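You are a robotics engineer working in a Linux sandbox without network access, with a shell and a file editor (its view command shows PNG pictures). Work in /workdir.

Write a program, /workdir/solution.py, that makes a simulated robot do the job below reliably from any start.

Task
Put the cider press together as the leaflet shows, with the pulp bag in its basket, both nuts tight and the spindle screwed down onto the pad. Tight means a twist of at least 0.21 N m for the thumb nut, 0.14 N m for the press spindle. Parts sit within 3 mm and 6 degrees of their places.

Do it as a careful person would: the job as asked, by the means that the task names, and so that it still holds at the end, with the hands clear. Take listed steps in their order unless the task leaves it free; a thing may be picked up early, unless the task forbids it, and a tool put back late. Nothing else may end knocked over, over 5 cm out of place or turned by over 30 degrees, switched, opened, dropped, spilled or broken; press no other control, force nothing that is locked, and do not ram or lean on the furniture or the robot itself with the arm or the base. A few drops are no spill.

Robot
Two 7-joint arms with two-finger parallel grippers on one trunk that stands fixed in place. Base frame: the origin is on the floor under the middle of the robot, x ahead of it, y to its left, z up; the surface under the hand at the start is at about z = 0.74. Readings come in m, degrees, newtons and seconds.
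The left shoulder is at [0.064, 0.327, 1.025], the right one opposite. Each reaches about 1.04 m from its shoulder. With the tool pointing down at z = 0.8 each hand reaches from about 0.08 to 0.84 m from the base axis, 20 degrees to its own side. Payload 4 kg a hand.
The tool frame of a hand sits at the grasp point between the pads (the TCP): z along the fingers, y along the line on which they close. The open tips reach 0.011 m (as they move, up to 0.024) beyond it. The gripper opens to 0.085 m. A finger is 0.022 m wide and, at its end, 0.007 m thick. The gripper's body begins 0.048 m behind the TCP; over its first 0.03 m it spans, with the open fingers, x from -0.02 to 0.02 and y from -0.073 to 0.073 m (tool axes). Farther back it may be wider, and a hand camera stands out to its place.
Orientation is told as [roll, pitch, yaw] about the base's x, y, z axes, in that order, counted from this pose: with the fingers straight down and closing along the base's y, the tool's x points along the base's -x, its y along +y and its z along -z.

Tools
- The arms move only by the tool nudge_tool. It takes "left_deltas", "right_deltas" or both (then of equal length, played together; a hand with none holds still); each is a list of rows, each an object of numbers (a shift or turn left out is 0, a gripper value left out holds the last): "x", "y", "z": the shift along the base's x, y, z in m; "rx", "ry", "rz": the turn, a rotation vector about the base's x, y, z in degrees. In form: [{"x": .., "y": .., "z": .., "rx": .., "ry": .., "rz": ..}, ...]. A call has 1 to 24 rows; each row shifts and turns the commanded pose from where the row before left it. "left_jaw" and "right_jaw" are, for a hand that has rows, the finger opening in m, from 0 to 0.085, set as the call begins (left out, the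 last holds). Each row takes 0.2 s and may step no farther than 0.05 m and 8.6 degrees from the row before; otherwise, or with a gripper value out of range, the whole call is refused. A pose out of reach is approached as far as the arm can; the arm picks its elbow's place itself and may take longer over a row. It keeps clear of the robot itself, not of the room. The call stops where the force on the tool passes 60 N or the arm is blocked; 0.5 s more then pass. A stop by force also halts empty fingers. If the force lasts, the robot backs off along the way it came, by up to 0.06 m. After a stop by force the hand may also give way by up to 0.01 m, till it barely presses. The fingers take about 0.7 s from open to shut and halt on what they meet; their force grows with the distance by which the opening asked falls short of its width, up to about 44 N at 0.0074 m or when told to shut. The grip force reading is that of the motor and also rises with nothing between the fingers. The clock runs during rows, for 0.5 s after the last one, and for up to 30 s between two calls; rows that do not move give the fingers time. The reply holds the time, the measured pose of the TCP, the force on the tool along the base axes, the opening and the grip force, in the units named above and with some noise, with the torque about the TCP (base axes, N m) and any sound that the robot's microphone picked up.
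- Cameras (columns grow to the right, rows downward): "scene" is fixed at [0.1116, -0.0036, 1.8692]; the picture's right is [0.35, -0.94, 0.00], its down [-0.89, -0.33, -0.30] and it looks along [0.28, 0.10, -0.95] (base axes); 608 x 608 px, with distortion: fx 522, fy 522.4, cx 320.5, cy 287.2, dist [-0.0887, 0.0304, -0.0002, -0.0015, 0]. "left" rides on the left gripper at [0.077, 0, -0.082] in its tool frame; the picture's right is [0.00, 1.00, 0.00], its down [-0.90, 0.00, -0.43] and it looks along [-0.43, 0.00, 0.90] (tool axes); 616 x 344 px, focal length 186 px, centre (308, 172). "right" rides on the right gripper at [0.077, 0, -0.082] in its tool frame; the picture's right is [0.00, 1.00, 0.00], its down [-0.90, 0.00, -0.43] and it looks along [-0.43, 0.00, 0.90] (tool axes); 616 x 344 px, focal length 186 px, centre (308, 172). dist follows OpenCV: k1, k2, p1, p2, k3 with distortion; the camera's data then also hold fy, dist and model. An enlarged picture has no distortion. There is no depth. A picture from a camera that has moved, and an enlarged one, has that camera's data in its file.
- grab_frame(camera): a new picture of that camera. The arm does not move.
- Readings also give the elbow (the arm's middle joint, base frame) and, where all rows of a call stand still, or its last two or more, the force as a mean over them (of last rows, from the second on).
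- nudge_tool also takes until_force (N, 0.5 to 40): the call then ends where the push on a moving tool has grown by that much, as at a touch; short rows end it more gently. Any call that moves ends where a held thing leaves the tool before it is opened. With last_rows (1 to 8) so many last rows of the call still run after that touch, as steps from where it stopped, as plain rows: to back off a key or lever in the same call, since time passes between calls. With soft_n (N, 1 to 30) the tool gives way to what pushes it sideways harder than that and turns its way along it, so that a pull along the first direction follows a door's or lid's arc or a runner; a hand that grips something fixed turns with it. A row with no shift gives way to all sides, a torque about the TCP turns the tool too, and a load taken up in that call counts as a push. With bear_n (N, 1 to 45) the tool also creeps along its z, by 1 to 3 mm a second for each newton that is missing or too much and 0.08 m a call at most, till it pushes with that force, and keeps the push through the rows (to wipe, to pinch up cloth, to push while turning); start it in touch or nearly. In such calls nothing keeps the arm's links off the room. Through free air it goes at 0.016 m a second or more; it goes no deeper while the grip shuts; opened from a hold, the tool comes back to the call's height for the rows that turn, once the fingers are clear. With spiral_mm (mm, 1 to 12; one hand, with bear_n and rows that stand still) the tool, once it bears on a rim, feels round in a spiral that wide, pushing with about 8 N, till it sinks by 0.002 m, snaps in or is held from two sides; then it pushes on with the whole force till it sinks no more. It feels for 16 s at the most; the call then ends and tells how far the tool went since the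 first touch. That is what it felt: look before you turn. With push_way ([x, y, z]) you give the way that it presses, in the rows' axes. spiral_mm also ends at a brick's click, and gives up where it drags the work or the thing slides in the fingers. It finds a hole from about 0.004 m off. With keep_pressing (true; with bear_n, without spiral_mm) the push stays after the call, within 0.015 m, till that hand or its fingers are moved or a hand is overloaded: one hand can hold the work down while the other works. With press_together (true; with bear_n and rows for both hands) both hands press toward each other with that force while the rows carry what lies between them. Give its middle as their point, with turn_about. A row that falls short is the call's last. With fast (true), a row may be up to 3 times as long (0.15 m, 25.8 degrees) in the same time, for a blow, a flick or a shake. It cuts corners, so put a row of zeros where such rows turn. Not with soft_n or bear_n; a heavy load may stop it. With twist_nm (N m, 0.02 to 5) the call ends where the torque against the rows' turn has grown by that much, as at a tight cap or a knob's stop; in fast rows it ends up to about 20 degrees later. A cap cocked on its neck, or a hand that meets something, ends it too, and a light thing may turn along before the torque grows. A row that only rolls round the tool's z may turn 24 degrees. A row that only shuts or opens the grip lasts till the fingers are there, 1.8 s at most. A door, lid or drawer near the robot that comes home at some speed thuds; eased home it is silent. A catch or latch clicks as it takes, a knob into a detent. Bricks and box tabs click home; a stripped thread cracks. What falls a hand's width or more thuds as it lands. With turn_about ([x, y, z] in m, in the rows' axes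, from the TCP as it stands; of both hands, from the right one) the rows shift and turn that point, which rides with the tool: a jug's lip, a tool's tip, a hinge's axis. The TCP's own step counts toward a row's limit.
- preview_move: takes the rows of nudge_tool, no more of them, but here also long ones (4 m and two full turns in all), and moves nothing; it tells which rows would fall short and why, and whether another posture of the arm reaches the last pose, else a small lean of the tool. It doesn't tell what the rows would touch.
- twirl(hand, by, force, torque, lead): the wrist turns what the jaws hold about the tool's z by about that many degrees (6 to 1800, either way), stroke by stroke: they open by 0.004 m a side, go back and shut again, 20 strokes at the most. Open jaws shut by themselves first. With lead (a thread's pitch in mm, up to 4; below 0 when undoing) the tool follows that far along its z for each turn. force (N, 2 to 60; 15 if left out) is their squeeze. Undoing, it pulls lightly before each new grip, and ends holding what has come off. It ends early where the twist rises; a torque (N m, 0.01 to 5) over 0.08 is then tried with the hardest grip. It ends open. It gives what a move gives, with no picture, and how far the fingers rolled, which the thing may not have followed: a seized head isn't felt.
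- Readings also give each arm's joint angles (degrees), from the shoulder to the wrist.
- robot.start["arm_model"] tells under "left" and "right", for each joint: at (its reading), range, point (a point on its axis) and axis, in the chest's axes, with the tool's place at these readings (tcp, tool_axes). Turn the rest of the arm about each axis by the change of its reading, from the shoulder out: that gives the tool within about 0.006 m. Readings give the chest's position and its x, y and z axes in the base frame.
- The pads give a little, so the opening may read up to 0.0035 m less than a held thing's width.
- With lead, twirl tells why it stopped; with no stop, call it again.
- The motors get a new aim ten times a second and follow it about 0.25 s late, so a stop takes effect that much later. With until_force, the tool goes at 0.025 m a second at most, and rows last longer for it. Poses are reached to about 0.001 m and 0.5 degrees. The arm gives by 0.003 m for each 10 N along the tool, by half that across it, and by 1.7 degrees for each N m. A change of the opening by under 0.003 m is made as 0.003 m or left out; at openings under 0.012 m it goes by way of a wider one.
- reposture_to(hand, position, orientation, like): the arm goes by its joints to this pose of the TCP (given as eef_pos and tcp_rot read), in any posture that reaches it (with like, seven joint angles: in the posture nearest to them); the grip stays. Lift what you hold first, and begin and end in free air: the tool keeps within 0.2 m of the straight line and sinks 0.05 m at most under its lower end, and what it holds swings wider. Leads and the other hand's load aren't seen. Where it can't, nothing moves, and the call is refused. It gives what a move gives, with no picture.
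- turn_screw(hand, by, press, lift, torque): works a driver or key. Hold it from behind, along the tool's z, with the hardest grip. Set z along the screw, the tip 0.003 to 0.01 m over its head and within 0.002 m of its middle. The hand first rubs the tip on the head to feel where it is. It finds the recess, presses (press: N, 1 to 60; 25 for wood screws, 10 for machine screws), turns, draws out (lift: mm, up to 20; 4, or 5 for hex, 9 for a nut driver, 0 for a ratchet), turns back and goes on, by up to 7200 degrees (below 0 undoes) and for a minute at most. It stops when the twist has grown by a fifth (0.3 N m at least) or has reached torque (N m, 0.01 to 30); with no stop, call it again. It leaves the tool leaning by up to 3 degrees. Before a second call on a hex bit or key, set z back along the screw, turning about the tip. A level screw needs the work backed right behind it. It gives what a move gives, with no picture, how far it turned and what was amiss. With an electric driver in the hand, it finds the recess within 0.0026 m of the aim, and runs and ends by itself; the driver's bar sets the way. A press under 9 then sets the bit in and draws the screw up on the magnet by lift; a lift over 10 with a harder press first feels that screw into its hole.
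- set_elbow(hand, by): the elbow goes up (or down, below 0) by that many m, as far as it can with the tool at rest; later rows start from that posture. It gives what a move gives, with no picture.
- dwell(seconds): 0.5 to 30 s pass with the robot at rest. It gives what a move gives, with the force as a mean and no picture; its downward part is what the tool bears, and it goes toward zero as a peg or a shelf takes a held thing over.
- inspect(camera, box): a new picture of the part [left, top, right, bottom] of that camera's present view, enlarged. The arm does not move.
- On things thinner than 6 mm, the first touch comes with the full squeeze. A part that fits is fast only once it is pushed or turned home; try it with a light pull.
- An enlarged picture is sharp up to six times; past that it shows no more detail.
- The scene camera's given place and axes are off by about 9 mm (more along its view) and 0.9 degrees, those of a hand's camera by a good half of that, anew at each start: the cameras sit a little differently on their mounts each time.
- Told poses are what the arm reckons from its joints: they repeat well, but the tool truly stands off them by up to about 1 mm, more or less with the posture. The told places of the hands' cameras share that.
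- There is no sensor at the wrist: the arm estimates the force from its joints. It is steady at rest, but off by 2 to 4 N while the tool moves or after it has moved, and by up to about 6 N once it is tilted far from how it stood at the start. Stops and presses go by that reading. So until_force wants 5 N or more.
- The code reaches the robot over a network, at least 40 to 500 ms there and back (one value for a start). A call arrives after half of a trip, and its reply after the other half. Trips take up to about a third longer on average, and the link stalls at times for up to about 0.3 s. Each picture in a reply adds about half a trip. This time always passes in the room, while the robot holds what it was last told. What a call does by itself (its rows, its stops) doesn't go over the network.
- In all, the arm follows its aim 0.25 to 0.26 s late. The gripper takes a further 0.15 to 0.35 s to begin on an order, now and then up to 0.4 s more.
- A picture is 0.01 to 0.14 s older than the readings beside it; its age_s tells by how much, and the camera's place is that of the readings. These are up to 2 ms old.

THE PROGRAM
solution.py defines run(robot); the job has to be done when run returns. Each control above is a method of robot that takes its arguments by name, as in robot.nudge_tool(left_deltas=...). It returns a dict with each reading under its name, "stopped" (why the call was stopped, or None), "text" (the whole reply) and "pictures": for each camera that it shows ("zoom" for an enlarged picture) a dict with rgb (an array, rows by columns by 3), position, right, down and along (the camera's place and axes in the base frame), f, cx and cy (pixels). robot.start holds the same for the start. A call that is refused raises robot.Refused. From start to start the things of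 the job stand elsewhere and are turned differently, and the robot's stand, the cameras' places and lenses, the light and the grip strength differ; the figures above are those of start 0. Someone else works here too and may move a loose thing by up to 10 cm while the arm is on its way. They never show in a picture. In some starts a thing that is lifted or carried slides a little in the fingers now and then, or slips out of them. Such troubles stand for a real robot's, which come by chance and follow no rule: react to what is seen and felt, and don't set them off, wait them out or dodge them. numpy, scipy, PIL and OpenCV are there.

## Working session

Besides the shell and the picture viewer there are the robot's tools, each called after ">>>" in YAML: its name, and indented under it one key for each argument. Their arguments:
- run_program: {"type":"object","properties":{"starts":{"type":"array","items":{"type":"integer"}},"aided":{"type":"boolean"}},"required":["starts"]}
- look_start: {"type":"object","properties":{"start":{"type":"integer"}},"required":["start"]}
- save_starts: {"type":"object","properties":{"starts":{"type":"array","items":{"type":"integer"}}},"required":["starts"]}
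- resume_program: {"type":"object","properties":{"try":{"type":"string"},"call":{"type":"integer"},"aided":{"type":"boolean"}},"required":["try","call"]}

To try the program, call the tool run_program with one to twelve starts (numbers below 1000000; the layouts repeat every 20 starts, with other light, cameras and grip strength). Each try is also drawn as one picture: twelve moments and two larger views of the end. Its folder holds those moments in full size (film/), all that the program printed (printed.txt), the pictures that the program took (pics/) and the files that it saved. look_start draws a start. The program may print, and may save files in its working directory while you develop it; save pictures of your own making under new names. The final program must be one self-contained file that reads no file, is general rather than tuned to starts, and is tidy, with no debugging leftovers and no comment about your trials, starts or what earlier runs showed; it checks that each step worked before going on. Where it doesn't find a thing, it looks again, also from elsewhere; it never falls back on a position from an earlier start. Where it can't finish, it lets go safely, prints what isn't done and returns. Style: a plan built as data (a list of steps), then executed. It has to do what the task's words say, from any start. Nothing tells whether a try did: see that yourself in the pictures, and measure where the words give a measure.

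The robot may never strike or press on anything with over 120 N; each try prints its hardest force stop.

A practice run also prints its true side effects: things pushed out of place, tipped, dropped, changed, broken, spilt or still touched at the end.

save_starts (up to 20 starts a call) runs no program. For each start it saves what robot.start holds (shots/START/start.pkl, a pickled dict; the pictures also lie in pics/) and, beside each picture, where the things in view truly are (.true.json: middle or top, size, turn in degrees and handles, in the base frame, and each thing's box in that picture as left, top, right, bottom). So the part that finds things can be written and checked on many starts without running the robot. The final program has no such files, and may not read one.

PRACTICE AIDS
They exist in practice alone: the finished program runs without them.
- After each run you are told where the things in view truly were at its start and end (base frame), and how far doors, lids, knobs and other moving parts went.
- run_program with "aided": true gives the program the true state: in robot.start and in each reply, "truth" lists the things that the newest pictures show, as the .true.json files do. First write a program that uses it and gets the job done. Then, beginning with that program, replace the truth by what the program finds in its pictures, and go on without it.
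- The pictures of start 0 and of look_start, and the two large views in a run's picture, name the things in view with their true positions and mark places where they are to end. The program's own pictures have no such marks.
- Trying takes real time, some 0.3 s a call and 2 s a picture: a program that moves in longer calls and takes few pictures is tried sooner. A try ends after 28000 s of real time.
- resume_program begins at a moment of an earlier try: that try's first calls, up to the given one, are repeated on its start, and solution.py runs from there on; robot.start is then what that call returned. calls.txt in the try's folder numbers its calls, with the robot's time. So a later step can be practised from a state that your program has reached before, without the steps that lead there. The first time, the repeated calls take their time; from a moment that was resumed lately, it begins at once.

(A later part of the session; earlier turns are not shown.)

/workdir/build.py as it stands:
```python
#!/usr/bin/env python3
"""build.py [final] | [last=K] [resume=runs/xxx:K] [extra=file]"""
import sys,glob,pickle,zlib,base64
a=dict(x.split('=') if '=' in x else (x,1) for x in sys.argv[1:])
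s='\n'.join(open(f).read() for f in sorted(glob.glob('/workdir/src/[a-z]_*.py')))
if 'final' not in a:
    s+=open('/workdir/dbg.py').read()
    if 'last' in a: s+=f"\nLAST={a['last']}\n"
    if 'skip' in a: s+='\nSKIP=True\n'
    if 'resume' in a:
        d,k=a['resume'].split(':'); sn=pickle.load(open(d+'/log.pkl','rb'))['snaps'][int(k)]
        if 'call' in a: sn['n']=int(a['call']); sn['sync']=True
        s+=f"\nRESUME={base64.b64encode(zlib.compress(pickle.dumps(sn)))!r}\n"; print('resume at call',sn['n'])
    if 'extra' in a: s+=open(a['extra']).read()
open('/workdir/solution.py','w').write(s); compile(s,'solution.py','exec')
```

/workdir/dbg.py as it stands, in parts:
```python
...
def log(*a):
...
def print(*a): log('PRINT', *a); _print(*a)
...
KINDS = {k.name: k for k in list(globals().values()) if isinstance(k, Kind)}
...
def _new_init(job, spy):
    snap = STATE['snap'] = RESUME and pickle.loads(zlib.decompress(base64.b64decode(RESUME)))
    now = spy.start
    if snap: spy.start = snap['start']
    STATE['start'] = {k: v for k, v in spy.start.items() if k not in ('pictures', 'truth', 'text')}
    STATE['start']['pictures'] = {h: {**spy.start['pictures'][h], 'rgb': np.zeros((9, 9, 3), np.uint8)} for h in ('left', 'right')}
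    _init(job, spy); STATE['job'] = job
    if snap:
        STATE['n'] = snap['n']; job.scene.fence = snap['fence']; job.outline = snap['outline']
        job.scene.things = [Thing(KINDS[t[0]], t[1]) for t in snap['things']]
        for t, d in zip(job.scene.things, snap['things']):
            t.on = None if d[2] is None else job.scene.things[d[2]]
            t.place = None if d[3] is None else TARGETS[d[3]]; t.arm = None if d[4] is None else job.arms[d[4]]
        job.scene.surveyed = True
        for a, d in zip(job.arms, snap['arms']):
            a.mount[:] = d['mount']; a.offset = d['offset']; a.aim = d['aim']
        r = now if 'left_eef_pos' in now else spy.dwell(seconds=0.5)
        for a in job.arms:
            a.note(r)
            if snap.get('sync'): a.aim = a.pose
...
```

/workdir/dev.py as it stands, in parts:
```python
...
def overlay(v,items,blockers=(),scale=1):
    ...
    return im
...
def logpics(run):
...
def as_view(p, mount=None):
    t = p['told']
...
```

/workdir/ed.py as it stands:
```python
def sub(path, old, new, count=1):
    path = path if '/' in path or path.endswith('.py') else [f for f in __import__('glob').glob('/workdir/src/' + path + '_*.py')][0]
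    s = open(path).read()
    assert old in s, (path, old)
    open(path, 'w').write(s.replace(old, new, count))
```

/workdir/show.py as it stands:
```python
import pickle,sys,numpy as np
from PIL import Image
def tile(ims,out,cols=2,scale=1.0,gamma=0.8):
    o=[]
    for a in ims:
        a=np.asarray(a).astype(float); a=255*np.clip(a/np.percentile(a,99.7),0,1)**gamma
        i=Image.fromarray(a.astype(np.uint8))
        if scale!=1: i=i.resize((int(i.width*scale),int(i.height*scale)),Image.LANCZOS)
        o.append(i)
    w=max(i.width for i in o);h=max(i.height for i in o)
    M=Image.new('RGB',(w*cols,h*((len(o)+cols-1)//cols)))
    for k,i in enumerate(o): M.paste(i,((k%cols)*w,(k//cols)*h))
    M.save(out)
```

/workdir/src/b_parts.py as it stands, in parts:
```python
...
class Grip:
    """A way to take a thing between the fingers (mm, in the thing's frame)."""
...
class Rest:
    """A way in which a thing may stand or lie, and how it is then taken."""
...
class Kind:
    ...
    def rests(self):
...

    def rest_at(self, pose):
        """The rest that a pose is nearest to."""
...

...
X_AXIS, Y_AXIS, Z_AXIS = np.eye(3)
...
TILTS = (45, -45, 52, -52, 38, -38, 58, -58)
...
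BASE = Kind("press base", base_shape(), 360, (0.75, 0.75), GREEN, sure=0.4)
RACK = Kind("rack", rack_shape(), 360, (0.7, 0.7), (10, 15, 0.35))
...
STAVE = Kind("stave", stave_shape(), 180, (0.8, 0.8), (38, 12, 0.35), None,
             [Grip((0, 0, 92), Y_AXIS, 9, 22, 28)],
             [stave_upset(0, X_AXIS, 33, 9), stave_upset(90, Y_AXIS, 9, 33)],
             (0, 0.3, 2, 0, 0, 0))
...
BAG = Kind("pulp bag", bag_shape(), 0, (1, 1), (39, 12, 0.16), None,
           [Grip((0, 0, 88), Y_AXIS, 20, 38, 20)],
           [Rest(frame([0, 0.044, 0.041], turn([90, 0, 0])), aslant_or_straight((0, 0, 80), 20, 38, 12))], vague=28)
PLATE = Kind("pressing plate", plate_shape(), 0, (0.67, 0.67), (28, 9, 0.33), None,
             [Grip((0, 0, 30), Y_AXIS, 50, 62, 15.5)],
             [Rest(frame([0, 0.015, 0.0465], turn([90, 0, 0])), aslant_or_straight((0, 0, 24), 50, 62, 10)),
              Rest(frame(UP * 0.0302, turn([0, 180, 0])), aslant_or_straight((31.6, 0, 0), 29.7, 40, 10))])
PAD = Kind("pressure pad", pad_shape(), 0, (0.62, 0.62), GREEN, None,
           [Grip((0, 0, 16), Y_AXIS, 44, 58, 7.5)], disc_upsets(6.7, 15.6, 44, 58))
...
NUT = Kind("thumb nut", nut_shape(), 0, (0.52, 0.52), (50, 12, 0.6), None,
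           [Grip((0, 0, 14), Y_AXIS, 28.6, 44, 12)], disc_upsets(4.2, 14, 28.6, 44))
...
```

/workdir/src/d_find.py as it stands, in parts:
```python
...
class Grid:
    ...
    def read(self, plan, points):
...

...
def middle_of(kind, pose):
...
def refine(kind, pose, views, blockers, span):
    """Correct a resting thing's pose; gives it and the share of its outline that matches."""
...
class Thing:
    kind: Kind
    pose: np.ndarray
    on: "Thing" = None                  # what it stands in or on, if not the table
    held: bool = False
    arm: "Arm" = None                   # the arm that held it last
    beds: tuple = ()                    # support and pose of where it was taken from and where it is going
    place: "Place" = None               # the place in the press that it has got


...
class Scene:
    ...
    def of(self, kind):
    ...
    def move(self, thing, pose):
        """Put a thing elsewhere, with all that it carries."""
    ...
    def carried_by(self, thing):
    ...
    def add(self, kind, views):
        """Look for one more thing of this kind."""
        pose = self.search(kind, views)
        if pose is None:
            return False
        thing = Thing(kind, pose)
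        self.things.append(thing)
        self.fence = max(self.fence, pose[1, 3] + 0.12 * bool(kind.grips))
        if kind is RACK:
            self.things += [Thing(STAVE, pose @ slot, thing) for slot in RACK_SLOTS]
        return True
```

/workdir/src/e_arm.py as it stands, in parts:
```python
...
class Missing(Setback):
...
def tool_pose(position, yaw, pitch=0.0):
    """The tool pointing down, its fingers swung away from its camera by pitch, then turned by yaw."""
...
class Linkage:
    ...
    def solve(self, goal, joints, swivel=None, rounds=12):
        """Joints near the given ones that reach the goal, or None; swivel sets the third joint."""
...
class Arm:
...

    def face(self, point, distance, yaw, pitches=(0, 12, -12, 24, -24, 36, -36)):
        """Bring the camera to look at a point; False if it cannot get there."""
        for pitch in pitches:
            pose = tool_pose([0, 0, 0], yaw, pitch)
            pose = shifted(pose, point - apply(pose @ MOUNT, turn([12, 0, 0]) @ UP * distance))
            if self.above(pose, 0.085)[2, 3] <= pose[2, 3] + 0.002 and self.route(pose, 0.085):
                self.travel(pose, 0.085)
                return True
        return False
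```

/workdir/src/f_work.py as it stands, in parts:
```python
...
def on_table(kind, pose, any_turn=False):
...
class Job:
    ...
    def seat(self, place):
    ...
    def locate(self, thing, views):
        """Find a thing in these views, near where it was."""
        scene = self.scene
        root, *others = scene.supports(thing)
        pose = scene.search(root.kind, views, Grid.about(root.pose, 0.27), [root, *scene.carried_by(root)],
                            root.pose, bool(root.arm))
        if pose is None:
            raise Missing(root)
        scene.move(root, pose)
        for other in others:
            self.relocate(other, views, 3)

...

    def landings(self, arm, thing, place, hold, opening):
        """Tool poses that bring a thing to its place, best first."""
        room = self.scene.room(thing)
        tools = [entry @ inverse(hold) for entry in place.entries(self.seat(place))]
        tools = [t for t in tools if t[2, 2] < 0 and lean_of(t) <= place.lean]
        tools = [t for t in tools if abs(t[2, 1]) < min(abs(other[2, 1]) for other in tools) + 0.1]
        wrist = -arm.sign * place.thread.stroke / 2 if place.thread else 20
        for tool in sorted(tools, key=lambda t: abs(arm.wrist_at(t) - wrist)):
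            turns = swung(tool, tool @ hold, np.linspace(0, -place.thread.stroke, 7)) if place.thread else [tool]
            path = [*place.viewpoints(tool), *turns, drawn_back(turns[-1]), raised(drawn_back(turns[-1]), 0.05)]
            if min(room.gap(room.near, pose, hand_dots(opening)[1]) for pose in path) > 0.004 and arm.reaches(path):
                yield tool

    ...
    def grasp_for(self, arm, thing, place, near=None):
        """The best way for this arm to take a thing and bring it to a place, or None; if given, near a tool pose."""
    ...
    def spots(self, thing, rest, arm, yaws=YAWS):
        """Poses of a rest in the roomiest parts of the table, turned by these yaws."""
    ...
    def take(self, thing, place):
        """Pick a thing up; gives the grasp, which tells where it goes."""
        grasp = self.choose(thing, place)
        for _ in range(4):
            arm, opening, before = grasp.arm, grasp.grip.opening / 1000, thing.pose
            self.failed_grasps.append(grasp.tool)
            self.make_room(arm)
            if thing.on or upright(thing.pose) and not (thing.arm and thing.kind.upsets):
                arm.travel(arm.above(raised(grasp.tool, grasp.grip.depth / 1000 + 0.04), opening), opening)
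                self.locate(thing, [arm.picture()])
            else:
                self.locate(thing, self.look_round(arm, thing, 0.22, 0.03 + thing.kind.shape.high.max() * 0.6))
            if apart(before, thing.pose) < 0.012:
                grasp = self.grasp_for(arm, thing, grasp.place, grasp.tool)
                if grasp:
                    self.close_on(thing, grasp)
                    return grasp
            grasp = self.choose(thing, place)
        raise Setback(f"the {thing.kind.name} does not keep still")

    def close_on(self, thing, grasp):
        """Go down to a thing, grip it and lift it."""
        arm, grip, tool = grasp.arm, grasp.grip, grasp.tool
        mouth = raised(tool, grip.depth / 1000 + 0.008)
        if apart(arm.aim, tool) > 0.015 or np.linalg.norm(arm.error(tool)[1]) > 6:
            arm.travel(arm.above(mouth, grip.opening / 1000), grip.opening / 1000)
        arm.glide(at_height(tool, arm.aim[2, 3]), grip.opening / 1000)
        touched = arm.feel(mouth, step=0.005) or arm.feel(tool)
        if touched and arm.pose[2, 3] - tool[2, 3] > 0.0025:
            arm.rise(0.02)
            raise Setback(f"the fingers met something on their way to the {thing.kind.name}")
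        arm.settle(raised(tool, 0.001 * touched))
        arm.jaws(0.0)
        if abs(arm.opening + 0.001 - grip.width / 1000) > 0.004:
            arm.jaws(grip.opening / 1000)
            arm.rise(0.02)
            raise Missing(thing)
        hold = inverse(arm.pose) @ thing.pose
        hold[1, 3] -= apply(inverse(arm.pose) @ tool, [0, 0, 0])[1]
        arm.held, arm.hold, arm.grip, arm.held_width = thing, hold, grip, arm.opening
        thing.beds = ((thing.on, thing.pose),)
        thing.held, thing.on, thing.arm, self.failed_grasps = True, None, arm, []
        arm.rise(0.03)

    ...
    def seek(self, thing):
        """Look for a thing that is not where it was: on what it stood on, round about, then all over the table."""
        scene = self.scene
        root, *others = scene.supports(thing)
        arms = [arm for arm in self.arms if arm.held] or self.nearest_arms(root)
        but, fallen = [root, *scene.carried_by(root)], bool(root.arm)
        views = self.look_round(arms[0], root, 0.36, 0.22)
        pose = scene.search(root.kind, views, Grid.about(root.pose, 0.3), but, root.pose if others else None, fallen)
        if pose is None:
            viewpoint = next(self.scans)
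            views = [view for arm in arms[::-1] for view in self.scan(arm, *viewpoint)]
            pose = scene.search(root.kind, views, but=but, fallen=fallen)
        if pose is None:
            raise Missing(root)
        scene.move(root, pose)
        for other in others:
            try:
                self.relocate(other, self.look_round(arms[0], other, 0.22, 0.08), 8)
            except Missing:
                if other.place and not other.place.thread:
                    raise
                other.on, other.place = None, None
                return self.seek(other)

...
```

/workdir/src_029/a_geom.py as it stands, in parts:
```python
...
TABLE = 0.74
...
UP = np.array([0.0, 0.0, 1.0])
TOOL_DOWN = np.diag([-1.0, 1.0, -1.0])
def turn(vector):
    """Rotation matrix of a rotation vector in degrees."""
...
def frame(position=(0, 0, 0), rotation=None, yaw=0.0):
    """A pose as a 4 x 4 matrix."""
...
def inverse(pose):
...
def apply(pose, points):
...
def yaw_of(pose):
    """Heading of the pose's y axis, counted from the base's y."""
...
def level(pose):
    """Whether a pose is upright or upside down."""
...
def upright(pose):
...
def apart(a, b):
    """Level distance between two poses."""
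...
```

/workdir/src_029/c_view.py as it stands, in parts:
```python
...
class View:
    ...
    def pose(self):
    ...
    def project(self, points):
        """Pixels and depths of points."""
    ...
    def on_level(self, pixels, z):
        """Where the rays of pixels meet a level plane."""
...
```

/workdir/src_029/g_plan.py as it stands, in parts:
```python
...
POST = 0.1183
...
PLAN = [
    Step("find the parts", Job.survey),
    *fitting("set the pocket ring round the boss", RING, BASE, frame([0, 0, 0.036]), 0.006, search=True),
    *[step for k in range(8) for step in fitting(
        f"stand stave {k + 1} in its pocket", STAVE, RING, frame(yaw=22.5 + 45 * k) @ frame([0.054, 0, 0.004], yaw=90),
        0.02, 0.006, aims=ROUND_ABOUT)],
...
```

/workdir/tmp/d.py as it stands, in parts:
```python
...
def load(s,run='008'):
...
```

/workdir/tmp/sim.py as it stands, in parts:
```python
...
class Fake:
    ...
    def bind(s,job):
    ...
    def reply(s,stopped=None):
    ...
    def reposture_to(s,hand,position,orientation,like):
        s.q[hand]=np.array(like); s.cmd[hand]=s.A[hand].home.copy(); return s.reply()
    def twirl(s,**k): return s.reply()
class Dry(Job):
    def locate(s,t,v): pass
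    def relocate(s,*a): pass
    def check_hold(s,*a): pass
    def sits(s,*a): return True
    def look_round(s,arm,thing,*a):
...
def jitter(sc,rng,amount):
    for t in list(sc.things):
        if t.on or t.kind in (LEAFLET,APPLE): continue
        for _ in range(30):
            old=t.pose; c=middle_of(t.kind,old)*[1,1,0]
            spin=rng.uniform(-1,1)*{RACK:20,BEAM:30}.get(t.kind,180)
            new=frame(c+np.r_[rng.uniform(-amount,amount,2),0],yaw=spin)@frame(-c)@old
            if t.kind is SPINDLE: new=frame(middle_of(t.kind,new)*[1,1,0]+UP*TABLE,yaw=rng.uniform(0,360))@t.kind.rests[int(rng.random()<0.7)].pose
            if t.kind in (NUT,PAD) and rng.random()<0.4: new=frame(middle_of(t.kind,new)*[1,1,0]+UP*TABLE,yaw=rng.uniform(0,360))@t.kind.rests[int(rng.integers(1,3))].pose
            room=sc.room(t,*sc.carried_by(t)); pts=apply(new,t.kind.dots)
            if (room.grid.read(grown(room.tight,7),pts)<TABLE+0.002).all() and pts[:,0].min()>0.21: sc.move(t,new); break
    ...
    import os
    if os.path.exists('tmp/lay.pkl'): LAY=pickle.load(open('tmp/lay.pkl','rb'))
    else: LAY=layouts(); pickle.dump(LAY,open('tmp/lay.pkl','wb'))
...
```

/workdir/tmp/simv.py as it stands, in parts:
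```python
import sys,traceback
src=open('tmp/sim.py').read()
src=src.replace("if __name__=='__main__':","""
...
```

```bash
cd /workdir && cat > tmp/e6.py <<'EOF'
from ed import sub
sub('d', """        fits = [(score * share ** 2, pose) for score, pose, share in fits if share > kind.sure]
""", """        known = [middle_of(kind, other.pose) for other in self.of(kind) if other not in but]
        fits = [(score * share ** 2, pose) for score, pose, share in fits
                if share > kind.sure and all(math.dist(middle_of(kind, pose)[:2], other[:2]) > 0.025 for other in known)]
""")
sub('d', """    return pose, share / 1.25
""", """    return pose, share / 1.25 * (apply(pose, kind.dots)[:, 2].min() > TABLE - 0.001)
""")
EOF
./py tmp/e6.py; grep -E '^(INDUCED|SEEK|CHOOSE|PRINT|LOCATE|THREAD|HOLD)|refine thumb' runs/029_start53/log.txt | grep -A22 -m1 INDUCED | cut -c1-170; ./py tmp/fall3.py '029_start5[03]' 0 1
```

```text
INDUCED thumb nut 14 of 19 [0.552 0.07  0.922]
PRINT start the first thumb nut on its thread: the thumb nut slipped out of the fingers
   refine thumb nut [ 0.7 -0.2  0.   0.   0.   0. ] 0.65
   refine thumb nut [-4.1  0.  -6.9  0.  16.4  0. ] 0.45
   refine thumb nut [-4.1  1.3  0.   0.   0.   0. ] 0.51
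SEEK thumb nut [0.6   0.147 0.74 ] 0 0 true-est [1.9 2.2 0. ] yaw 0.0 tilt 0 c [0.602, 0.149, 0.747]
CHOOSE thumb nut left (0, 0, 14) yaw 135 lean 0 final 0.1s
   refine thumb nut [0.9 1.4 0.  0.  0.  0. ] 0.58
   refine thumb nut [ 0.9 -1.6  0.   0.   0.   0. ] 0.57
   refine thumb nut [-1.4  0.   6.1  0.  -0.3 -0. ] 0.4
   refine thumb nut [0.3 0.8 0.  0.  0.  0. ] 0.56
LOCATE thumb nut [0.9 1.4 0.  0.  0.  0. ] true-est [1.  0.8 0. ] yaw 0.0 tilt 0 c [0.602, 0.149, 0.747] 0.6s
HOLD 0.3s [-1.9 -0.1  2.6  0.   0.  -0. ] true-est [0.6 1.5 2.6] yaw -0.3 tilt 0 c [0.509, 0.119, 0.944] PRIOR true-est [ 0.9 -0.3 -0.1] yaw -0.3
THREAD True [-0.9 -0.3  4.2]
CHOOSE thumb nut right (0, 0, 14) yaw -135 lean 0 final 0.1s
   refine thumb nut [-0.2  0.7  0.   0.   0.   0. ] 0.7
   refine thumb nut [-0.2  0.7  0.   0.   0.   0. ] 0.7
LOCATE thumb nut [-0.2  0.7  0.   0.   0.   0. ] true-est [196.9 396.7 179. ] yaw 0.0 tilt 0 c [0.507, 0.134, 0.926] 0.1s
INDUCED thumb nut 2 of 21 [ 0.308 -0.228  0.77 ]
PRINT start the second thumb nut on its thread: the thumb nut slipped out of the fingers
   refine thumb nut [-2.  -0.3  0.   0.   0.   0. ] 0.67
   refine thumb nut [-3.1  0.   5.   0.   9.2  0. ] 0.49
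   refine thumb nut [ 3.6 -2.5  0.   0.   0.   0. ] 0.53
029_start50 S2 nut:[ 570 -152  747] r0 0d; L2 nut:[ 570 -152  747] r2 0d; S2 nut:[ 310 -211  747] r0 0d; L2 nut:[ 311 -211  747] r0 0d; S2 spindle:[531 158 750] r1 84d; L2 spindle:[530 158 750] r1 84d
029_start53 S2 nut:[600 147 747] r0 0d; L2 nut:[601 148 747] r0 0d; S2 nut:[ 311 -205  747] r0 0d; L2 nut:[ 312 -205  747] r0 0d
```

```bash
cd /workdir && cat > tmp/flip.py <<'EOF'
from dev import *
ims=[]; C=[]
for d in sorted(glob.glob('runs/029*')+glob.glob('runs/027*')):
    try: Q=logpics(d[5:])
    except Exception: continue
    L=open(d+'/log.txt').read().split('\n'); ns=[]
    for l in L:
        if ' inspec' in l: ns.append(int(l.split()[0][1:]))
        if l.startswith('LOCATE thumb') and len(ns)>1 and ns[-1]-ns[-2]<=3 and Q[ns[-1]]['f']>400:
            P=[Q[n] for n in ns[-2:]]; V=[as_view(p) for p in P]
            c=V[0].on_level(V[0].size/2,TABLE+0.01)
            T=min([t[1] for t in P[0]['things'] if t[0]=='thumb nut'],key=lambda T:np.linalg.norm(T[:3,3]-c))
            if not level(T): continue
            m=middle_of(NUT,T)*[1,1,0]+UP*TABLE
            R=[refine(NUT,frame(m)@NUT.rests[k].pose,V,[],4) for k in (0,2)]
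            print(len(C),d[9:],ns[-1],[round(r[1],2) for r in R]); C.append((P,m))
            p=V[0].project(m+UP*0.007)[0].astype(int); im=overlay(V[0],[]); ims.append(cv2.resize(im[max(p[1]-75,0):p[1]+75,max(p[0]-75,0):p[0]+75],(150,150)))
pickle.dump(C,open('tmp/nuts.pkl','wb'))
tile(ims,'tmp/o.png',7,1,1)
EOF
./py tmp/flip.py | paste - - -
```

```text
0 start23 503 [0.49, 0.69]	1 start23 507 [0.49, 0.7]	2 start23 561 [0.56, 0.47]
3 start41 500 [0.69, 0.41]	4 start42 528 [0.75, 0.51]	5 start44 423 [0.65, 0.48]
6 start44 524 [0.66, 0.5]	7 start45 467 [0.47, 0.59]	8 start45 471 [0.47, 0.57]
9 start47 423 [0.59, 0.47]	10 start47 476 [0.58, 0.46]	11 start48 417 [0.5, 0.72]
12 start48 421 [0.48, 0.73]	13 start48 444 [0.57, 0.73]	14 start48 465 [0.83, 0.48]
15 start48 516 [0.63, 0.51]	16 start48 540 [0.63, 0.49]	17 start50 412 [0.47, 0.62]
18 start50 416 [0.49, 0.63]	19 start50 491 [0.65, 0.52]	20 start50 542 [0.65, 0.51]
21 start53 420 [0.57, 0.56]	22 start53 474 [0.65, 0.5]	
```

View /workdir/tmp/o.png

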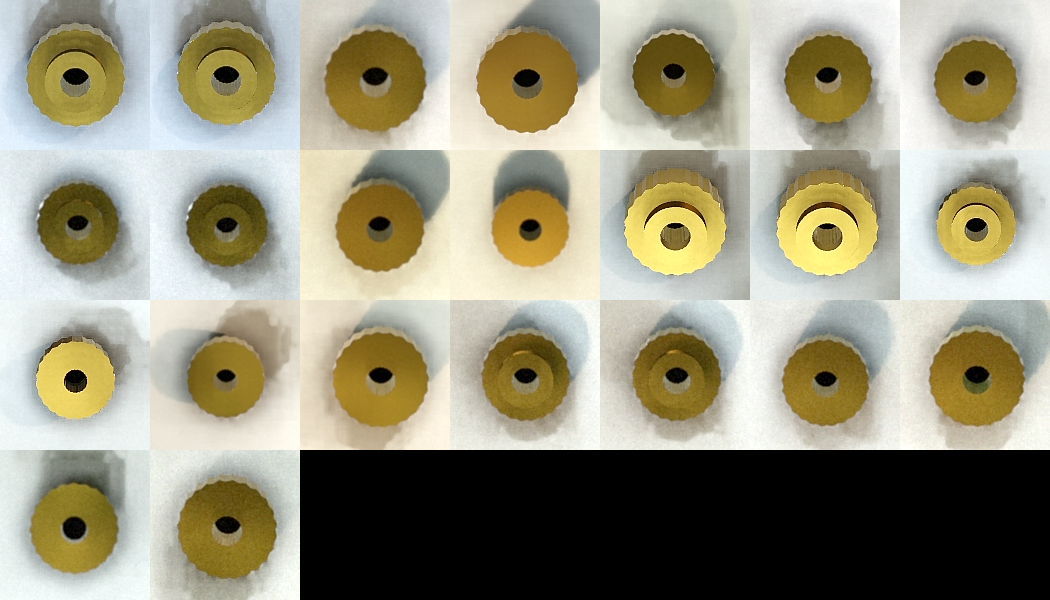

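```bash
cd /workdir && cat > tmp/e7.py <<'EOF'
from ed import sub
sub('e', "pitches=(0, 12, -12, 24, -24, 36, -36)):", "pitches=(0, 12, 24, -12, -24, 36, -36)):")
sub('tmp/sim.py', """            if t.kind in (NUT,PAD) and rng.random()<0.4: new=frame(middle_of(t.kind,new)*[1,1,0]+UP*TABLE,yaw=rng.uniform(0,360))@t.kind.rests[int(rng.integers(1,3))].pose""",
"""            if t.kind in (NUT,PAD,PLATE,BAG) and rng.random()<0.3: new=frame(middle_of(t.kind,new)*[1,1,0]+UP*TABLE,yaw=rng.uniform(0,360))@t.kind.rests[int(rng.integers(1,len(t.kind.rests)))].pose""")
sub('tmp/sim.py', "s.q[hand]=np.array(like); s.cmd[hand]=s.A[hand].home.copy(); return s.reply()", """s.cmd[hand]=frame(position,Rotation.from_euler('xyz',orientation,degrees=True).as_matrix()@TOOL_DOWN); q=s.A[hand].linkage.solve(s.cmd[hand],like,rounds=40)
        if q is None: s.ev.append('repost'); q=like
        s.q[hand]=np.array(q); return s.reply()""")
sub('tmp/sim.py', "    def relocate(s,*a): pass\n", "    def relocate(s,*a): pass\n    def seek(s,*a): pass\n")
EOF
./py tmp/e7.py; time tmp/simall 20 60
```

```text
34
20 L 0 ok 10s ring:l8 late:r45T late:r45T  pad:l38T  pad:r45T  nut:l52T  nut:r0T  nut:r52T  nut:r16T [13] 2x short right [-31.   4. -11. 119. 132. -71. -63.]
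25 L 5 FAIL 15 Awkward('the thumb nut cannot be taken as it lies') 72s  pad:r0T  pad:r45T start the first thumb nut on its thread: the thumb nut cannot be taken as it lies
28 L 8 FAIL 15 Awkward('the thumb nut cannot be taken as it lies') 81s late:r45T late:r45T start the first thumb nut on its thread: the thumb nut cannot be taken as it lies
30 L 10 ok 7s  bag:l0T  bag:r45T  bag:r45T late:r45T  nut:r52T  nut:r0T  nut:r16T ndle:l38R put the pulp bag in the basket: the fingers met something on their way to the pulp bag|[11] 4x short right [  1.  38.  15. 138. -77.  55. 176.]
33 L 13 ok 9s  bag:l0T  bag:l45T  bag:l45T late:r45T  nut:r52T  nut:r0T  nut:r52T put the pulp bag in the basket: the left arm was held up|[11] 1x short left [  -4.   37.  -12.  138.   67.   54. -176.]
37 L 17 FAIL 3 Setback('the left arm finds no way') 3s tave:l8 stand stave 2 in its pocket: the left arm finds no way
43 L 3 ok 5s ndle:l45R [19] 8x short left [ -9.  68. -33.  34.  44. 119.  21.]
45 L 5 ok 8s  bag:l0T  bag:r45T  bag:r45T  nut:r52T  nut:r52T  nut:r52T  nut:r52T put the pulp bag in the basket: the right arm was held up|[11] 1x short right [-15.  36.   6. 139. -67.  50. 175.]
48 L 8 ok 11s  bag:l0T  bag:l45T  pad:r52T  pad:r45T  nut:l52T  nut:l0T  nut:l38T  nut:r52T  nut:r52T ndle:l45R 
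49 L 9 FAIL 19 Awkward('the spindle cannot be taken as it lies') 14s  nut:r52T  nut:r52T start the spindle on its thread: the spindle cannot be taken as it lies
57 L 17 FAIL 15 Awkward('the thumb nut cannot be taken as it lies') 11s  pad:r52T  pad:r45T start the first thumb nut on its thread: the thumb nut cannot be taken as it lies
58 L 18 FAIL 15 Awkward('the thumb nut cannot be taken as it lies') 66s ring:l8 late:r45T start the first thumb nut on its thread: the thumb nut cannot be taken as it lies
real	4m32.325s
user	7m57.593s
sys	0m1.536s
```

```bash
cd /workdir && cat > tmp/why.py <<'EOF'
from tmp.sim import *
LAY=pickle.load(open('tmp/lay.pkl','rb'))
for seed in map(int,sys.argv[1:]):
    rng=np.random.default_rng(seed); key=sorted(LAY)[seed%len(LAY)]; sn=LAY[key]
    rob=Fake(sn['start']); job=Dry(rob); rob.bind(job); sc=job.scene; job.log=[]
    sc.fence=sn['fence']; job.outline=sn['outline']; sc.surveyed=True
    sc.things=[Thing(KINDS[t[0]],t[1]) for t in sn['things']]
    for t,d in zip(sc.things,sn['things']): t.on=None if d[2] is None else sc.things[d[2]]
    jitter(sc,rng,0.05)
    for k,st in enumerate(PLAN[1:],1):
        try: st.action(job,*st.details)
        except Setback as e:
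            b=sc.of(BASE)[0].pose; pl=st.details[0]; t=getattr(e,'thing',None)
            print(seed,k,e,'base',b[:2,3].round(3),round(yaw_of(b)),'seat',job.seat(pl)[:3,3].round(3))
            if t:
                print('  thing',t.pose[:3,3].round(3),'rest',t.kind.rests.index(t.kind.rest_at(t.pose)), 'dist base',round(apart(b,t.pose),3))
                for arm in job.arms:
                    up=frame(t.pose[:3,3]*[1,1,0]+UP*TABLE); g=t.kind.grips[0]
                    tool=tool_pose(apply(up,np.array(g.point)/1000)+UP*0.01,0)
                    print('  ',arm.side,'landings',len(list(job.landings(arm,t,pl,inverse(tool)@up,g.opening/1000))),'to table',[job.grasp_for(arm,t,on_table(t.kind,p)) is not None for p in itertools.islice(job.spots(t,t.kind.rest_at(t.pose),arm,(0,90)),4)])
            else:
                for a in job.arms: print('  ',a.side,a.aim[:3,3].round(3),a.joints.round(),a.held and a.held.kind.name,[x.pose[:3,3].round(3) for x in sc.things if x.kind is STAVE and x.on.kind is RACK][:2] if not a.held else '')
            break
EOF
./py tmp/why.py 25 28 57 > tmp/s0.txt & ./py tmp/why.py 58 49 37; wait; cat tmp/s0.txt
```

```text
58 15 the thumb nut cannot be taken as it lies base [0.388 0.102] -160 seat [0.499 0.142 0.912]
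  thing [0.55  0.096 0.754] rest 1 dist base 0.162
   left landings 5 to table [False, False, False, False]
   right landings 3 to table [False, False, False, False]
49 19 the spindle cannot be taken as it lies base [0.376 0.044] -145 seat [0.376 0.044 0.888]
  thing [0.507 0.149 0.74 ] rest 0 dist base 0.168
   left landings 5 to table [False, False, False, False]
   right landings 4 to table [False, False, False, False]
37 3 the left arm finds no way base [ 0.581 -0.052] -22 seat [ 0.635 -0.051  0.78 ]
   left [0.42 0.45 1.08] [-39.  11. -25.  89.   5.  81. 104.] stave 
25 15 the thumb nut cannot be taken as it lies base [ 0.377 -0.037] 55 seat [0.444 0.06  0.912]
  thing [ 0.661 -0.392  0.754] rest 1 dist base 0.454
   left landings 5 to table [False, False, False, False]
   right landings 5 to table [False, False, False, False]
28 15 the thumb nut cannot be taken as it lies base [0.514 0.102] 142 seat [0.422 0.176 0.912]
  thing [0.637 0.058 0.754] rest 1 dist base 0.13
   left landings 5 to table [False, False, False, False]
   right landings 4 to table [False, False, False, False]
57 15 the thumb nut cannot be taken as it lies base [0.561 0.025] -29 seat [ 0.664 -0.032  0.912]
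  thing [ 0.579 -0.229  0.74 ] rest 0 dist base 0.255
   left landings 0 to table [True, True, True, True]
   right landings 0 to table [True, True, True, True]Traceback (most recent call last):
  File "/workdir/tmp/why.py", line 11, in <module>
    try: st.action(job,*st.details)
         ~~~~~~~~~^^^^^^^^^^^^^^^^^
  File "/workdir/src/f_work.py", line 465, in fit_part
    self.put(arm, place)
    ~~~~~~~~^^^^^^^^^^^^
  File "/workdir/src/f_work.py", line 414, in put
    tool = self.line_up(arm, place, tool)
  File "/workdir/tmp/sim.py", line 49, in line_up
    for o in place.viewpoints(tool): arm.travel(arm.above(o))
                                     ~~~~~~~~~~^^^^^^^^^^^^^^
  File "/workdir/src/e_arm.py", line 252, in travel
    raise Setback(f"the {self.side} arm finds no way")
dev.Setback: the left arm finds no way

During handling of the above exception, another exception occurred:

Traceback (most recent call last):
  File "/workdir/tmp/why.py", line 22, in <module>
    for a in job.arms: print('  ',a.side,a.aim[:3,3].round(3),a.joints.round(),a.held and a.held.kind.name,[x.pose[:3,3].round(3) for x in sc.things if x.kind is STAVE and x.on.kind is RACK][:2] if not a.held else '')
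                                                                                                                                                                            ^^^^^^^^^
AttributeError: 'NoneType' object has no attribute 'kind'
```

```bash
cd /workdir && cat > tmp/e8.py <<'EOF'
from ed import sub
sub('b', "pitches: tuple = (0, 8, -8, 16, -16, 24, -24)", "pitches: tuple = (0, 8, -8, 16, -16, 24, -24, 36, -36)")
sub('b', "for pitches in (TILTS, (0, 16, -16))]", "for pitches in (TILTS, Grip.pitches)]")
sub('b', """    return [Rest(frame([0, high / 2000, width / 2000], turn([90, 0, 0])), grips),
""", """    by_faces = Grip((0, 0, high / 2), Z_AXIS, high, high + 12, 5)
    return [Rest(frame([0, high / 2000, width / 2000], turn([90, 0, 0])), [*grips, by_faces]),
""")
EOF
./py tmp/e8.py; cat > tmp/lay.py <<'EOF'
from dev import *
LAY=pickle.load(open('tmp/lay.pkl','rb'))
for k in sorted(LAY):
    b=[t[1] for t in LAY[k]['things'] if t[0]=='press base'][0]
    st=apply(b,[[POST,0,0],[-POST,0,0]])
    print(k,b[:2,3].round(3),round(yaw_of(b)),[round(min(math.dist(p[:2],(0.064,s*0.327)) for s in (1,-1)),3) for p in st],end=' | ' if k%2==0 else '\n')
EOF
./py tmp/lay.py;  ./py tmp/why.py 25 28 > tmp/s0.txt & ./py tmp/why.py 58 49; wait; cat tmp/s0.txt
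```

```text
0 [0.425 0.1  ] -90 [0.475, 0.377] | 1 [0.413 0.096] -90 [0.464, 0.366]
2 [ 0.47  -0.008] -9 [0.602, 0.428] | 3 [0.391 0.097] -172 [0.324, 0.493]
4 [ 0.396 -0.047] 178 [0.355, 0.529] | 5 [ 0.427 -0.009] 177 [0.406, 0.574]
6 [ 0.5  -0.04] -94 [0.461, 0.509] | 7 [ 0.468 -0.001] 19 [0.591, 0.41]
8 [0.476 0.075] 15 [0.571, 0.41] | 9 [0.367 0.055] -96 [0.393, 0.35]
10 [0.428 0.041] 161 [0.353, 0.576] | 11 [ 0.43  -0.062] 174 [0.372, 0.545]
12 [ 0.506 -0.001] -94 [0.482, 0.496] | 13 [0.39  0.113] 10 [0.483, 0.316]
14 [ 0.421 -0.055] -91 [0.387, 0.445] | 15 [0.457 0.099] -90 [0.499, 0.408]
16 [ 0.44  -0.001] -92 [0.426, 0.434] | 17 [ 0.564 -0.009] -96 [0.529, 0.556]
18 [0.424 0.1  ] -90 [0.474, 0.377] | 19 [ 0.411 -0.022] -7 [0.548, 0.393]
49 19 the spindle cannot be taken as it lies base [0.376 0.044] -145 seat [0.376 0.044 0.888]
  thing [0.507 0.149 0.74 ] rest 0 dist base 0.168
   left landings 5 to table [False, False, False, False]
   right landings 4 to table [False, False, False, False]
28 15 the thumb nut cannot be taken as it lies base [0.514 0.102] 142 seat [0.422 0.176 0.912]
  thing [0.637 0.058 0.754] rest 1 dist base 0.13
   left landings 5 to table [False, False, False, False]
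   right landings 4 to table [False, False, False, False]
```

```bash
cd /workdir && cat > tmp/e9.py <<'EOF'
from ed import sub
sub('e', """        self.easy = self.limits + np.outer((5, 5, 5, 2, 60, 3, 20), (1, -1))
""", """        self.easy = self.limits + np.outer((5, 5, 5, 2, 60, 3, 20), (1, -1))
        self.easy[5, 0] = -30           # bent back farther, the wrist tends to flip on its way out
""")
EOF
./py tmp/e9.py; time tmp/simall 20 60
```

```text
36
20 L 0 ok 14s ring:l8 late:r45T late:r45T  pad:l38T  pad:r0T  pad:r45T  nut:l52T  nut:r0T  nut:r52T  nut:r16T 
28 L 8 FAIL 15 Awkward('the thumb nut cannot be taken as it lies') 162s late:r45T late:r45T start the first thumb nut on its thread: the thumb nut cannot be taken as it lies
30 L 10 ok 9s  bag:l0T  bag:r45T  bag:r45T late:r45T  nut:r52T  nut:r0T  nut:r16T ndle:l38R put the pulp bag in the basket: the fingers met something on their way to the pulp bag|[11] 4x short right [  1.  38.  15. 138. -77.  55. 176.]
31 L 11 ok 10s late:r45T late:r45T  pad:r52T  pad:r0T  pad:r45T ndle:l45R 
33 L 13 ok 11s  bag:l0T  bag:l45T  bag:l45T late:r45T  nut:r52T  nut:r0T  nut:r52T put the pulp bag in the basket: the left arm was held up|[11] 1x short left [  -4.   37.  -12.  138.   67.   54. -176.]
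37 L 17 FAIL 3 Setback('the left arm finds no way') 3s tave:l8 stand stave 2 in its pocket: the left arm finds no way
45 L 5 ok 9s  bag:l0T  bag:r45T  bag:r45T  nut:r52T  nut:r52T  nut:r52T  nut:r52T put the pulp bag in the basket: the right arm was held up|[11] 1x short right [-15.  36.   6. 139. -67.  50. 175.]
48 L 8 ok 13s  bag:l0T  bag:l45T  pad:r38T  pad:r45T  nut:l52T  nut:l0T  nut:l38T  nut:r52T  nut:r52T ndle:l45R 
49 L 9 FAIL 19 Awkward('the spindle cannot be taken as it lies') 14s  nut:r52T  nut:r52T start the spindle on its thread: the spindle cannot be taken as it lies
57 L 17 FAIL 15 Awkward('the thumb nut cannot be taken as it lies') 11s  pad:r38T  pad:r45T start the first thumb nut on its thread: the thumb nut cannot be taken as it lies
real	5m5.581s
user	7m42.694s
sys	0m2.035s
```

```bash
cd /workdir && cat > tmp/e10.py <<'EOF'
from ed import sub
sub('d', """    held: bool = False
""", """    held: bool = False
    disturbed: bool = False             # whether it may have fallen over
""")
sub('f', "root.pose, bool(root.arm))", "root.pose, root.disturbed)")
sub('f', "if thing.on or upright(thing.pose) and not (thing.arm and thing.kind.upsets):", "if thing.on or upright(thing.pose) and not thing.disturbed:")
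sub('f', """        thing.held, thing.on, thing.arm, self.failed_grasps = True, None, arm, []
""", """        thing.held, thing.disturbed, thing.on, thing.arm = True, True, None, arm
        self.failed_grasps.clear()
""")
sub('f', "but, fallen = [root, *scene.carried_by(root)], bool(root.arm)", "but, fallen = [root, *scene.carried_by(root)], root.disturbed")
sub('f', """        if pose is None:
            raise Missing(root)
        scene.move(root, pose)
        for other in others:
            try:""", """        if pose is None:
            root.disturbed = bool(root.kind.grips)
            raise Missing(root)
        scene.move(root, pose)
        for other in others:
            try:""")
sub('f', "other.on, other.place = None, None", "other.on, other.place, other.disturbed = None, None, True")
sub('dbg.py', "t.arm = None if d[4] is None else job.arms[d[4]]", "t.arm = None if d[4] is None else job.arms[d[4]]; t.disturbed = bool(t.arm)")
EOF
./py tmp/e10.py; for s in 43 46 54 45; do grep -A4 INDUCED runs/029_start$s/log.txt | tail -4 | cut -c1-110; done; ./build.py skip last=13 resume=runs/029_start43:11 call=322
```

```text
#318 nudge_ l deltas=3r[11.4,-84.1,0.0,0.0,-0.0,-10.3] jaw=0.038 t=455.0 p=[383. 137.2 978. ] e=[0.3 0.2 -0.9]
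#319 nudge_ l deltas=1r[0.0,0.0,0.0,0.0,0.0,0.0] jaw=0.0 t=456.4 p=[383.3 137.2 978.3] e=[0.6 0.2 -0.6][0.1 -0
PRINT put the pulp bag in the basket: the pulp bag slipped out of the fingers
#320 nudge_ l deltas=1r[0.0,0.0,0.0,0.0,0.0,0.0] jaw=0.038 t=457.8 p=[383.3 137.2 978.3] e=[0. 0. 0.][0. 0. 0.
#298 nudge_ l deltas=3r[33.9,-79.1,-27.5,0.0,0.0,-8.7] jaw=0.038 t=488.1 p=[472.8 -3.6 979. ] e=[0.2 -0.3 -0.3
#299 nudge_ l deltas=1r[0.0,0.0,0.0,0.0,0.0,0.0] jaw=0.0 t=489.6 p=[472.8 -3.8 979.4] e=[0.2 -0.5 0.1][-0. -0.
PRINT put the pulp bag in the basket: the pulp bag slipped out of the fingers
#300 nudge_ l deltas=1r[0.0,0.0,0.0,0.0,0.0,0.0] jaw=0.038 t=491.1 p=[472.8 -3.8 979.4] e=[0. 0. 0.][0. 0. 0.]
#321 nudge_ r deltas=3r[14.2,82.7,47.0,0.0,0.0,11.8] jaw=0.062 t=486.2 p=[409.3 -212.9 969.8] e=[0. 0.6 -0.1][
#322 nudge_ r deltas=1r[0.0,0.0,0.0,0.0,0.0,0.0] jaw=0.0 t=487.8 p=[409.3 -213. 969.8] e=[0. 0.5 -0.1][0. 0. -
PRINT lay the pressing plate on the bag: the pressing plate slipped out of the fingers
#323 nudge_ r deltas=1r[0.0,0.0,0.0,0.0,0.0,0.0] jaw=0.062 t=489.3 p=[409.3 -213. 969.8] e=[0. 0. 0.][0. 0. -0
#455 nudge_ r deltas=3r[-14.5,83.2,0.0,-0.1,0.1,12.3] jaw=0.044 t=738.6 p=[609.2 -254.2 863.7] e=[1. -0.9 0.3]
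#456 nudge_ r deltas=1r[0.0,0.0,0.0,0.0,0.0,0.0] jaw=0.0 t=740.4 p=[609.3 -253.7 863.3] e=[1.1 -0.4 -0.1][-0.2
PRINT start the first thumb nut on its thread: the thumb nut slipped out of the fingers
#457 nudge_ r deltas=1r[0.0,0.0,0.0,0.0,0.0,0.0] jaw=0.044 t=742.3 p=[609.3 -253.7 863.3] e=[0. 0. 0.][0.1 -0.
resume at call 322
```

```bash
cd /workdir && ./build.py skip last=12 resume=runs/029_start43:11 call=321
```

```text
resume at call 321
```

>>> resume_program:
  try: "029_start43"
  call: 321
  aided: true

```text
start 43: the program ran to its end; ended at 594 s after 75 calls; force stops 0; side effects: none; picture: runs/030_start43/film.png
truly, at the start (base frame, m): press base middle [0.389, 0.109, 0.831], turned -171.0 degrees; pocket ring middle [0.295, 0.325, 0.752], turned -100.0 degrees; stave middle [0.474, 0.563, 0.792], turned -98.0 degrees; stave middle [0.465, 0.498, 0.792], turned -98.0 degrees; stave middle [0.456, 0.432, 0.792], turned -98.0 degrees; stave middle [0.447, 0.367, 0.792], turned -98.0 degrees; stave middle [0.519, 0.557, 0.792], turned -98.0 degrees; stave middle [0.509, 0.492, 0.792], turned -98.0 degrees; stave middle [0.5, 0.426, 0.792], turned -98.0 degrees; stave middle [0.491, 0.361, 0.792], turned -98.0 degrees; top hoop middle [0.338, -0.134, 0.75], turned -169.0 degrees; pulp bag middle [0.334, 0.503, 0.784], turned 76.0 degrees; pressing plate middle [0.405, -0.36, 0.755], turned 90.0 degrees; pressure pad middle [0.491, -0.1, 0.748], turned -90.0 degrees; cross beam middle [0.571, -0.188, 0.748], turned 82.0 degrees; thumb nut middle [0.624, 0.016, 0.747], turned 57.0 degrees
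truly, at the end (base frame, m): press base middle [0.389, 0.109, 0.831], turned -171.0 degrees; pocket ring middle [0.391, 0.097, 0.788], turned -173.0 degrees; stave middle [0.377, 0.045, 0.826], turned -16.0 degrees; stave middle [0.339, 0.111, 0.826], turned 75.0 degrees; stave middle [0.405, 0.147, 0.826], turned -15.0 degrees; stave middle [0.438, 0.123, 0.826], turned -60.0 degrees; stave middle [0.418, 0.05, 0.826], turned -150.0 degrees; stave middle [0.344, 0.07, 0.826], turned 120.0 degrees; stave middle [0.366, 0.142, 0.826], turned 30.0 degrees; stave middle [0.443, 0.082, 0.826], turned -105.0 degrees; top hoop middle [0.392, 0.091, 0.865], turned -128.0 degrees; pulp bag middle [0.39, 0.097, 0.826], turned 136.0 degrees; pressing plate middle [0.405, -0.36, 0.755], turned 90.0 degrees; pressure pad middle [0.491, -0.1, 0.748], turned -90.0 degrees; cross beam middle [0.571, -0.188, 0.748], turned 82.0 degrees; thumb nut middle [0.624, 0.016, 0.747], turned 57.0 degrees
put the pulp bag in the basket: the pulp bag is not where it should be
put the pulp bag in the basket: the pulp bag is not where it should be
The press is put together.
```

```bash
cd /workdir; grep -E '^(SEEK|CHOOSE|PRINT|LOCATE|HOLD|LOWER|CONFIRM)' runs/030_start43/log.txt | cut -c1-200; ./build.py skip last=14 resume=runs/029_start54:12 call=324
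```

```text
CHOOSE pulp bag left (0, 0, 88) yaw 180 lean 0 final 0.1s
PRINT put the pulp bag in the basket: the pulp bag is not where it should be
PRINT put the pulp bag in the basket: the pulp bag is not where it should be
SEEK pulp bag [0.242 0.27  0.781] 90 90 true-est [-0.9  0.8 -0. ] yaw 0.0 tilt 90 c [0.285, 0.271, 0.781]
CHOOSE pulp bag left (0, 0, 80) yaw 180 lean 45 ('stage', ([ 0.34, -0.13,  0.74]), 0) 0.1s
LOCATE pulp bag [-0.5 -0.   0.9  0.   0.3  0. ] true-est [-1.8  1.   0. ] yaw -0.3 tilt 90 c [0.285, 0.271, 0.781] 4.8s
HOLD 0.3s [1.6 0.2 1.1 0.  0.  0. ] true-est [ -2.3 -15.1   2.2] yaw 0.1 tilt 23 c [0.338, -0.146, 0.801] PRIOR true-est [ -2.5 -16.9   2.5] yaw 0.1
LOWER True [ 0.5 -0.2  7.9]
CHOOSE pulp bag right (0, 0, 88) yaw -120 lean 0 final 0.1s
LOCATE pulp bag [-10.  -38.3  -8.1   0.2  -0.4   0.1] true-est [ 0.2 -1.2  0. ] yaw 0.0 tilt 0 c [0.33, -0.17, 0.784] 3.8s
CHOOSE pulp bag right (0, 0, 88) yaw -120 lean 0 final 0.1s
LOCATE pulp bag [ 0.1 -0.4  0.   0.   0.   0. ] true-est [ 0.2 -0.8  0. ] yaw 0.0 tilt 0 c [0.33, -0.17, 0.784] 4.8s
HOLD 0.3s [ 0.8  0.1  0.4  0.   0.  -0. ] true-est [ 0.1 -0.8  0.1] yaw -0.3 tilt 0 c [0.391, 0.097, 0.931] PRIOR true-est [ 0.3  0.  -0.3] yaw -0.3
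LOWER True [-0.1  0.2 -0.4]
CONFIRM pulp bag True [-1. -1.  0.  0.  0.  0.] true-est [-0.4  0.6  0. ] yaw -0.4 tilt 0 c [0.39, 0.097, 0.826]
PRINT The press is put together.
resume at call 324
```

>>> resume_program:
  try: "029_start54"
  call: 324
  aided: true

```text
start 54: the program ran to its end; ended at 680 s after 133 calls; force stops 0; side effects: none; picture: runs/031_start54/film.png
truly, at the start (base frame, m): press base middle [0.409, -0.054, 0.831], turned -91.0 degrees; pocket ring middle [0.302, 0.235, 0.752], turned -84.0 degrees; stave middle [0.473, 0.376, 0.792], turned -88.0 degrees; stave middle [0.476, 0.31, 0.792], turned -88.0 degrees; stave middle [0.478, 0.244, 0.792], turned -88.0 degrees; stave middle [0.481, 0.178, 0.792], turned -88.0 degrees; stave middle [0.518, 0.378, 0.792], turned -88.0 degrees; stave middle [0.521, 0.312, 0.792], turned -88.0 degrees; stave middle [0.523, 0.246, 0.792], turned -88.0 degrees; stave middle [0.526, 0.18, 0.792], turned -88.0 degrees; top hoop middle [0.265, -0.285, 0.75], turned 6.0 degrees; pulp bag middle [0.274, 0.402, 0.784], turned 30.0 degrees; pressing plate middle [0.369, -0.462, 0.755], turned -68.0 degrees; pressure pad middle [0.414, -0.273, 0.748], turned 16.0 degrees; cross beam middle [0.557, -0.342, 0.748], turned -84.0 degrees; thumb nut middle [0.263, -0.119, 0.747], turned 78.0 degrees
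truly, at the end (base frame, m): press base middle [0.409, -0.054, 0.831], turned -91.0 degrees; pocket ring middle [0.421, -0.055, 0.788], turned -136.0 degrees; stave middle [0.399, -0.105, 0.826], turned -23.0 degrees; stave middle [0.371, -0.034, 0.826], turned -113.0 degrees; stave middle [0.443, -0.006, 0.826], turned -23.0 degrees; stave middle [0.471, -0.077, 0.826], turned -114.0 degrees; stave middle [0.441, -0.105, 0.826], turned -159.0 degrees; stave middle [0.371, -0.075, 0.826], turned -68.0 degrees; stave middle [0.401, -0.005, 0.826], turned -159.0 degrees; stave middle [0.471, -0.036, 0.826], turned -69.0 degrees; top hoop middle [0.42, -0.056, 0.865], turned -1.0 degrees; pulp bag middle [0.421, -0.054, 0.826], turned -46.0 degrees; pressing plate middle [0.421, -0.054, 0.863], turned -11.0 degrees; pressure pad middle [0.421, -0.054, 0.88], turned 44.0 degrees; cross beam middle [0.557, -0.342, 0.748], turned -84.0 degrees; thumb nut middle [0.263, -0.119, 0.747], turned 78.0 degrees
lay the pressing plate on the bag: the pressing plate is not where it should be
lay the pressing plate on the bag: the pressing plate is not where it should be
lay the pressing plate on the bag: the pressing plate does not go into its place
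The press is put together.
```

```bash
cd /workdir && grep -E '^(SEEK|CHOOSE|PRINT|LOCATE|HOLD|LOWER|CONFIRM)' runs/031_start54/log.txt | cut -c1-200 | head -24;  ./build.py skip last=16 resume=runs/029_start45:15 call=458
```

```text
CHOOSE pressing plate right (0, 0, 30) yaw 180 lean 0 final 0.1s
PRINT lay the pressing plate on the bag: the pressing plate is not where it should be
PRINT lay the pressing plate on the bag: the pressing plate is not where it should be
SEEK pressing plate [ 0.415 -0.231  0.767] 0 10 true-est [-0.5  1.4 -2.8] yaw -0.1 tilt 11 c [0.414, -0.232, 0.779]
CHOOSE pressing plate right (0, 0, 30) yaw -135 lean 0 final 0.1s
LOCATE pressing plate [-1.4  1.6 -3.7  1.2  0.6 -0.1] true-est [ 0.7 -0.4  0.6] yaw 0.0 tilt 11 c [0.414, -0.232, 0.779] 1.7s
HOLD 0.5s [ 0.8  0.3 -0.1  0.   0.   0. ] true-est [ 0.9 -5.8 -3.7] yaw -0.1 tilt 7 c [0.425, -0.058, 0.903] PRIOR true-est [ 1.6 -5.3 -3.6] yaw -0.1
LOWER False [-0.2 -0.5  6.8]
HOLD 0.5s [ 0.   0.5 -0.5  0.   0.  -0. ] true-est [ 0.3 -5.  -3.5] yaw -0.1 tilt 6 c [0.421, -0.059, 0.905] PRIOR true-est [ 0.7 -5.1 -2.9] yaw -0.1
LOWER False [-0.1  0.7  7.1]
HOLD 0.5s [ 0.   0.3  0.3 -0.  -0.   0. ] true-est [ 0.  -5.4 -3. ] yaw 0.2 tilt 6 c [0.421, -0.06, 0.905] PRIOR true-est [ 0.4 -5.7 -3.3] yaw 0.2
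LOWER False [0.2 0.7 6.8]
PRINT lay the pressing plate on the bag: the pressing plate does not go into its place
HOLD 0.4s [-0.6  0.1  1.  -0.   0.  -0. ] true-est [ 1.8 -3.4 -2.5] yaw -0.1 tilt 6 c [0.283, 0.127, 0.766] PRIOR true-est [ 2.1 -4.1 -3.4] yaw -0.1
LOWER True [1.4 0.8 5.4]
CHOOSE pressing plate left (0, 0, 30) yaw 120 lean 0 final 0.1s
LOCATE pressing plate [  0.   -4.2  -5.3  -0.5  -0.4 -44.8] true-est [-1.  -1.  -0.1] yaw 0.0 tilt 0 c [0.283, 0.127, 0.755] 1.8s
HOLD 0.5s [-0.5 -0.   0.4 -0.  -0.   0. ] true-est [-0.3 -1.5  0.5] yaw 0.0 tilt 0 c [0.42, -0.055, 0.909] PRIOR true-est [-0.4 -1.   0.1] yaw 0.0
LOWER True [ 0.1 -0.1 -0.4]
CONFIRM pressing plate True [ 0.4 -0.   0.   0.   0.   0. ] true-est [-0.9 -0.4 -0.1] yaw -0.2 tilt 0 c [0.421, -0.054, 0.863]
CHOOSE pressure pad right (0, 0, 16) yaw -150 lean 0 final 0.1s
LOCATE pressure pad [-2.5 -1.4  0.   0.   0.   0. ] true-est [1.3 0.1 0.2] yaw 0.0 tilt 0 c [0.412, -0.274, 0.748] 0.1s
HOLD 0.3s [-0.1 -0.   0.2  0.  -0.   0. ] true-est [ 1.  -0.   0.4] yaw -0.3 tilt 0 c [0.425, -0.054, 0.901] PRIOR true-est [ 1.  -0.1  0.1] yaw -0.3
LOWER True [-0.4 -0.2 -0.3]
resume at call 458
```

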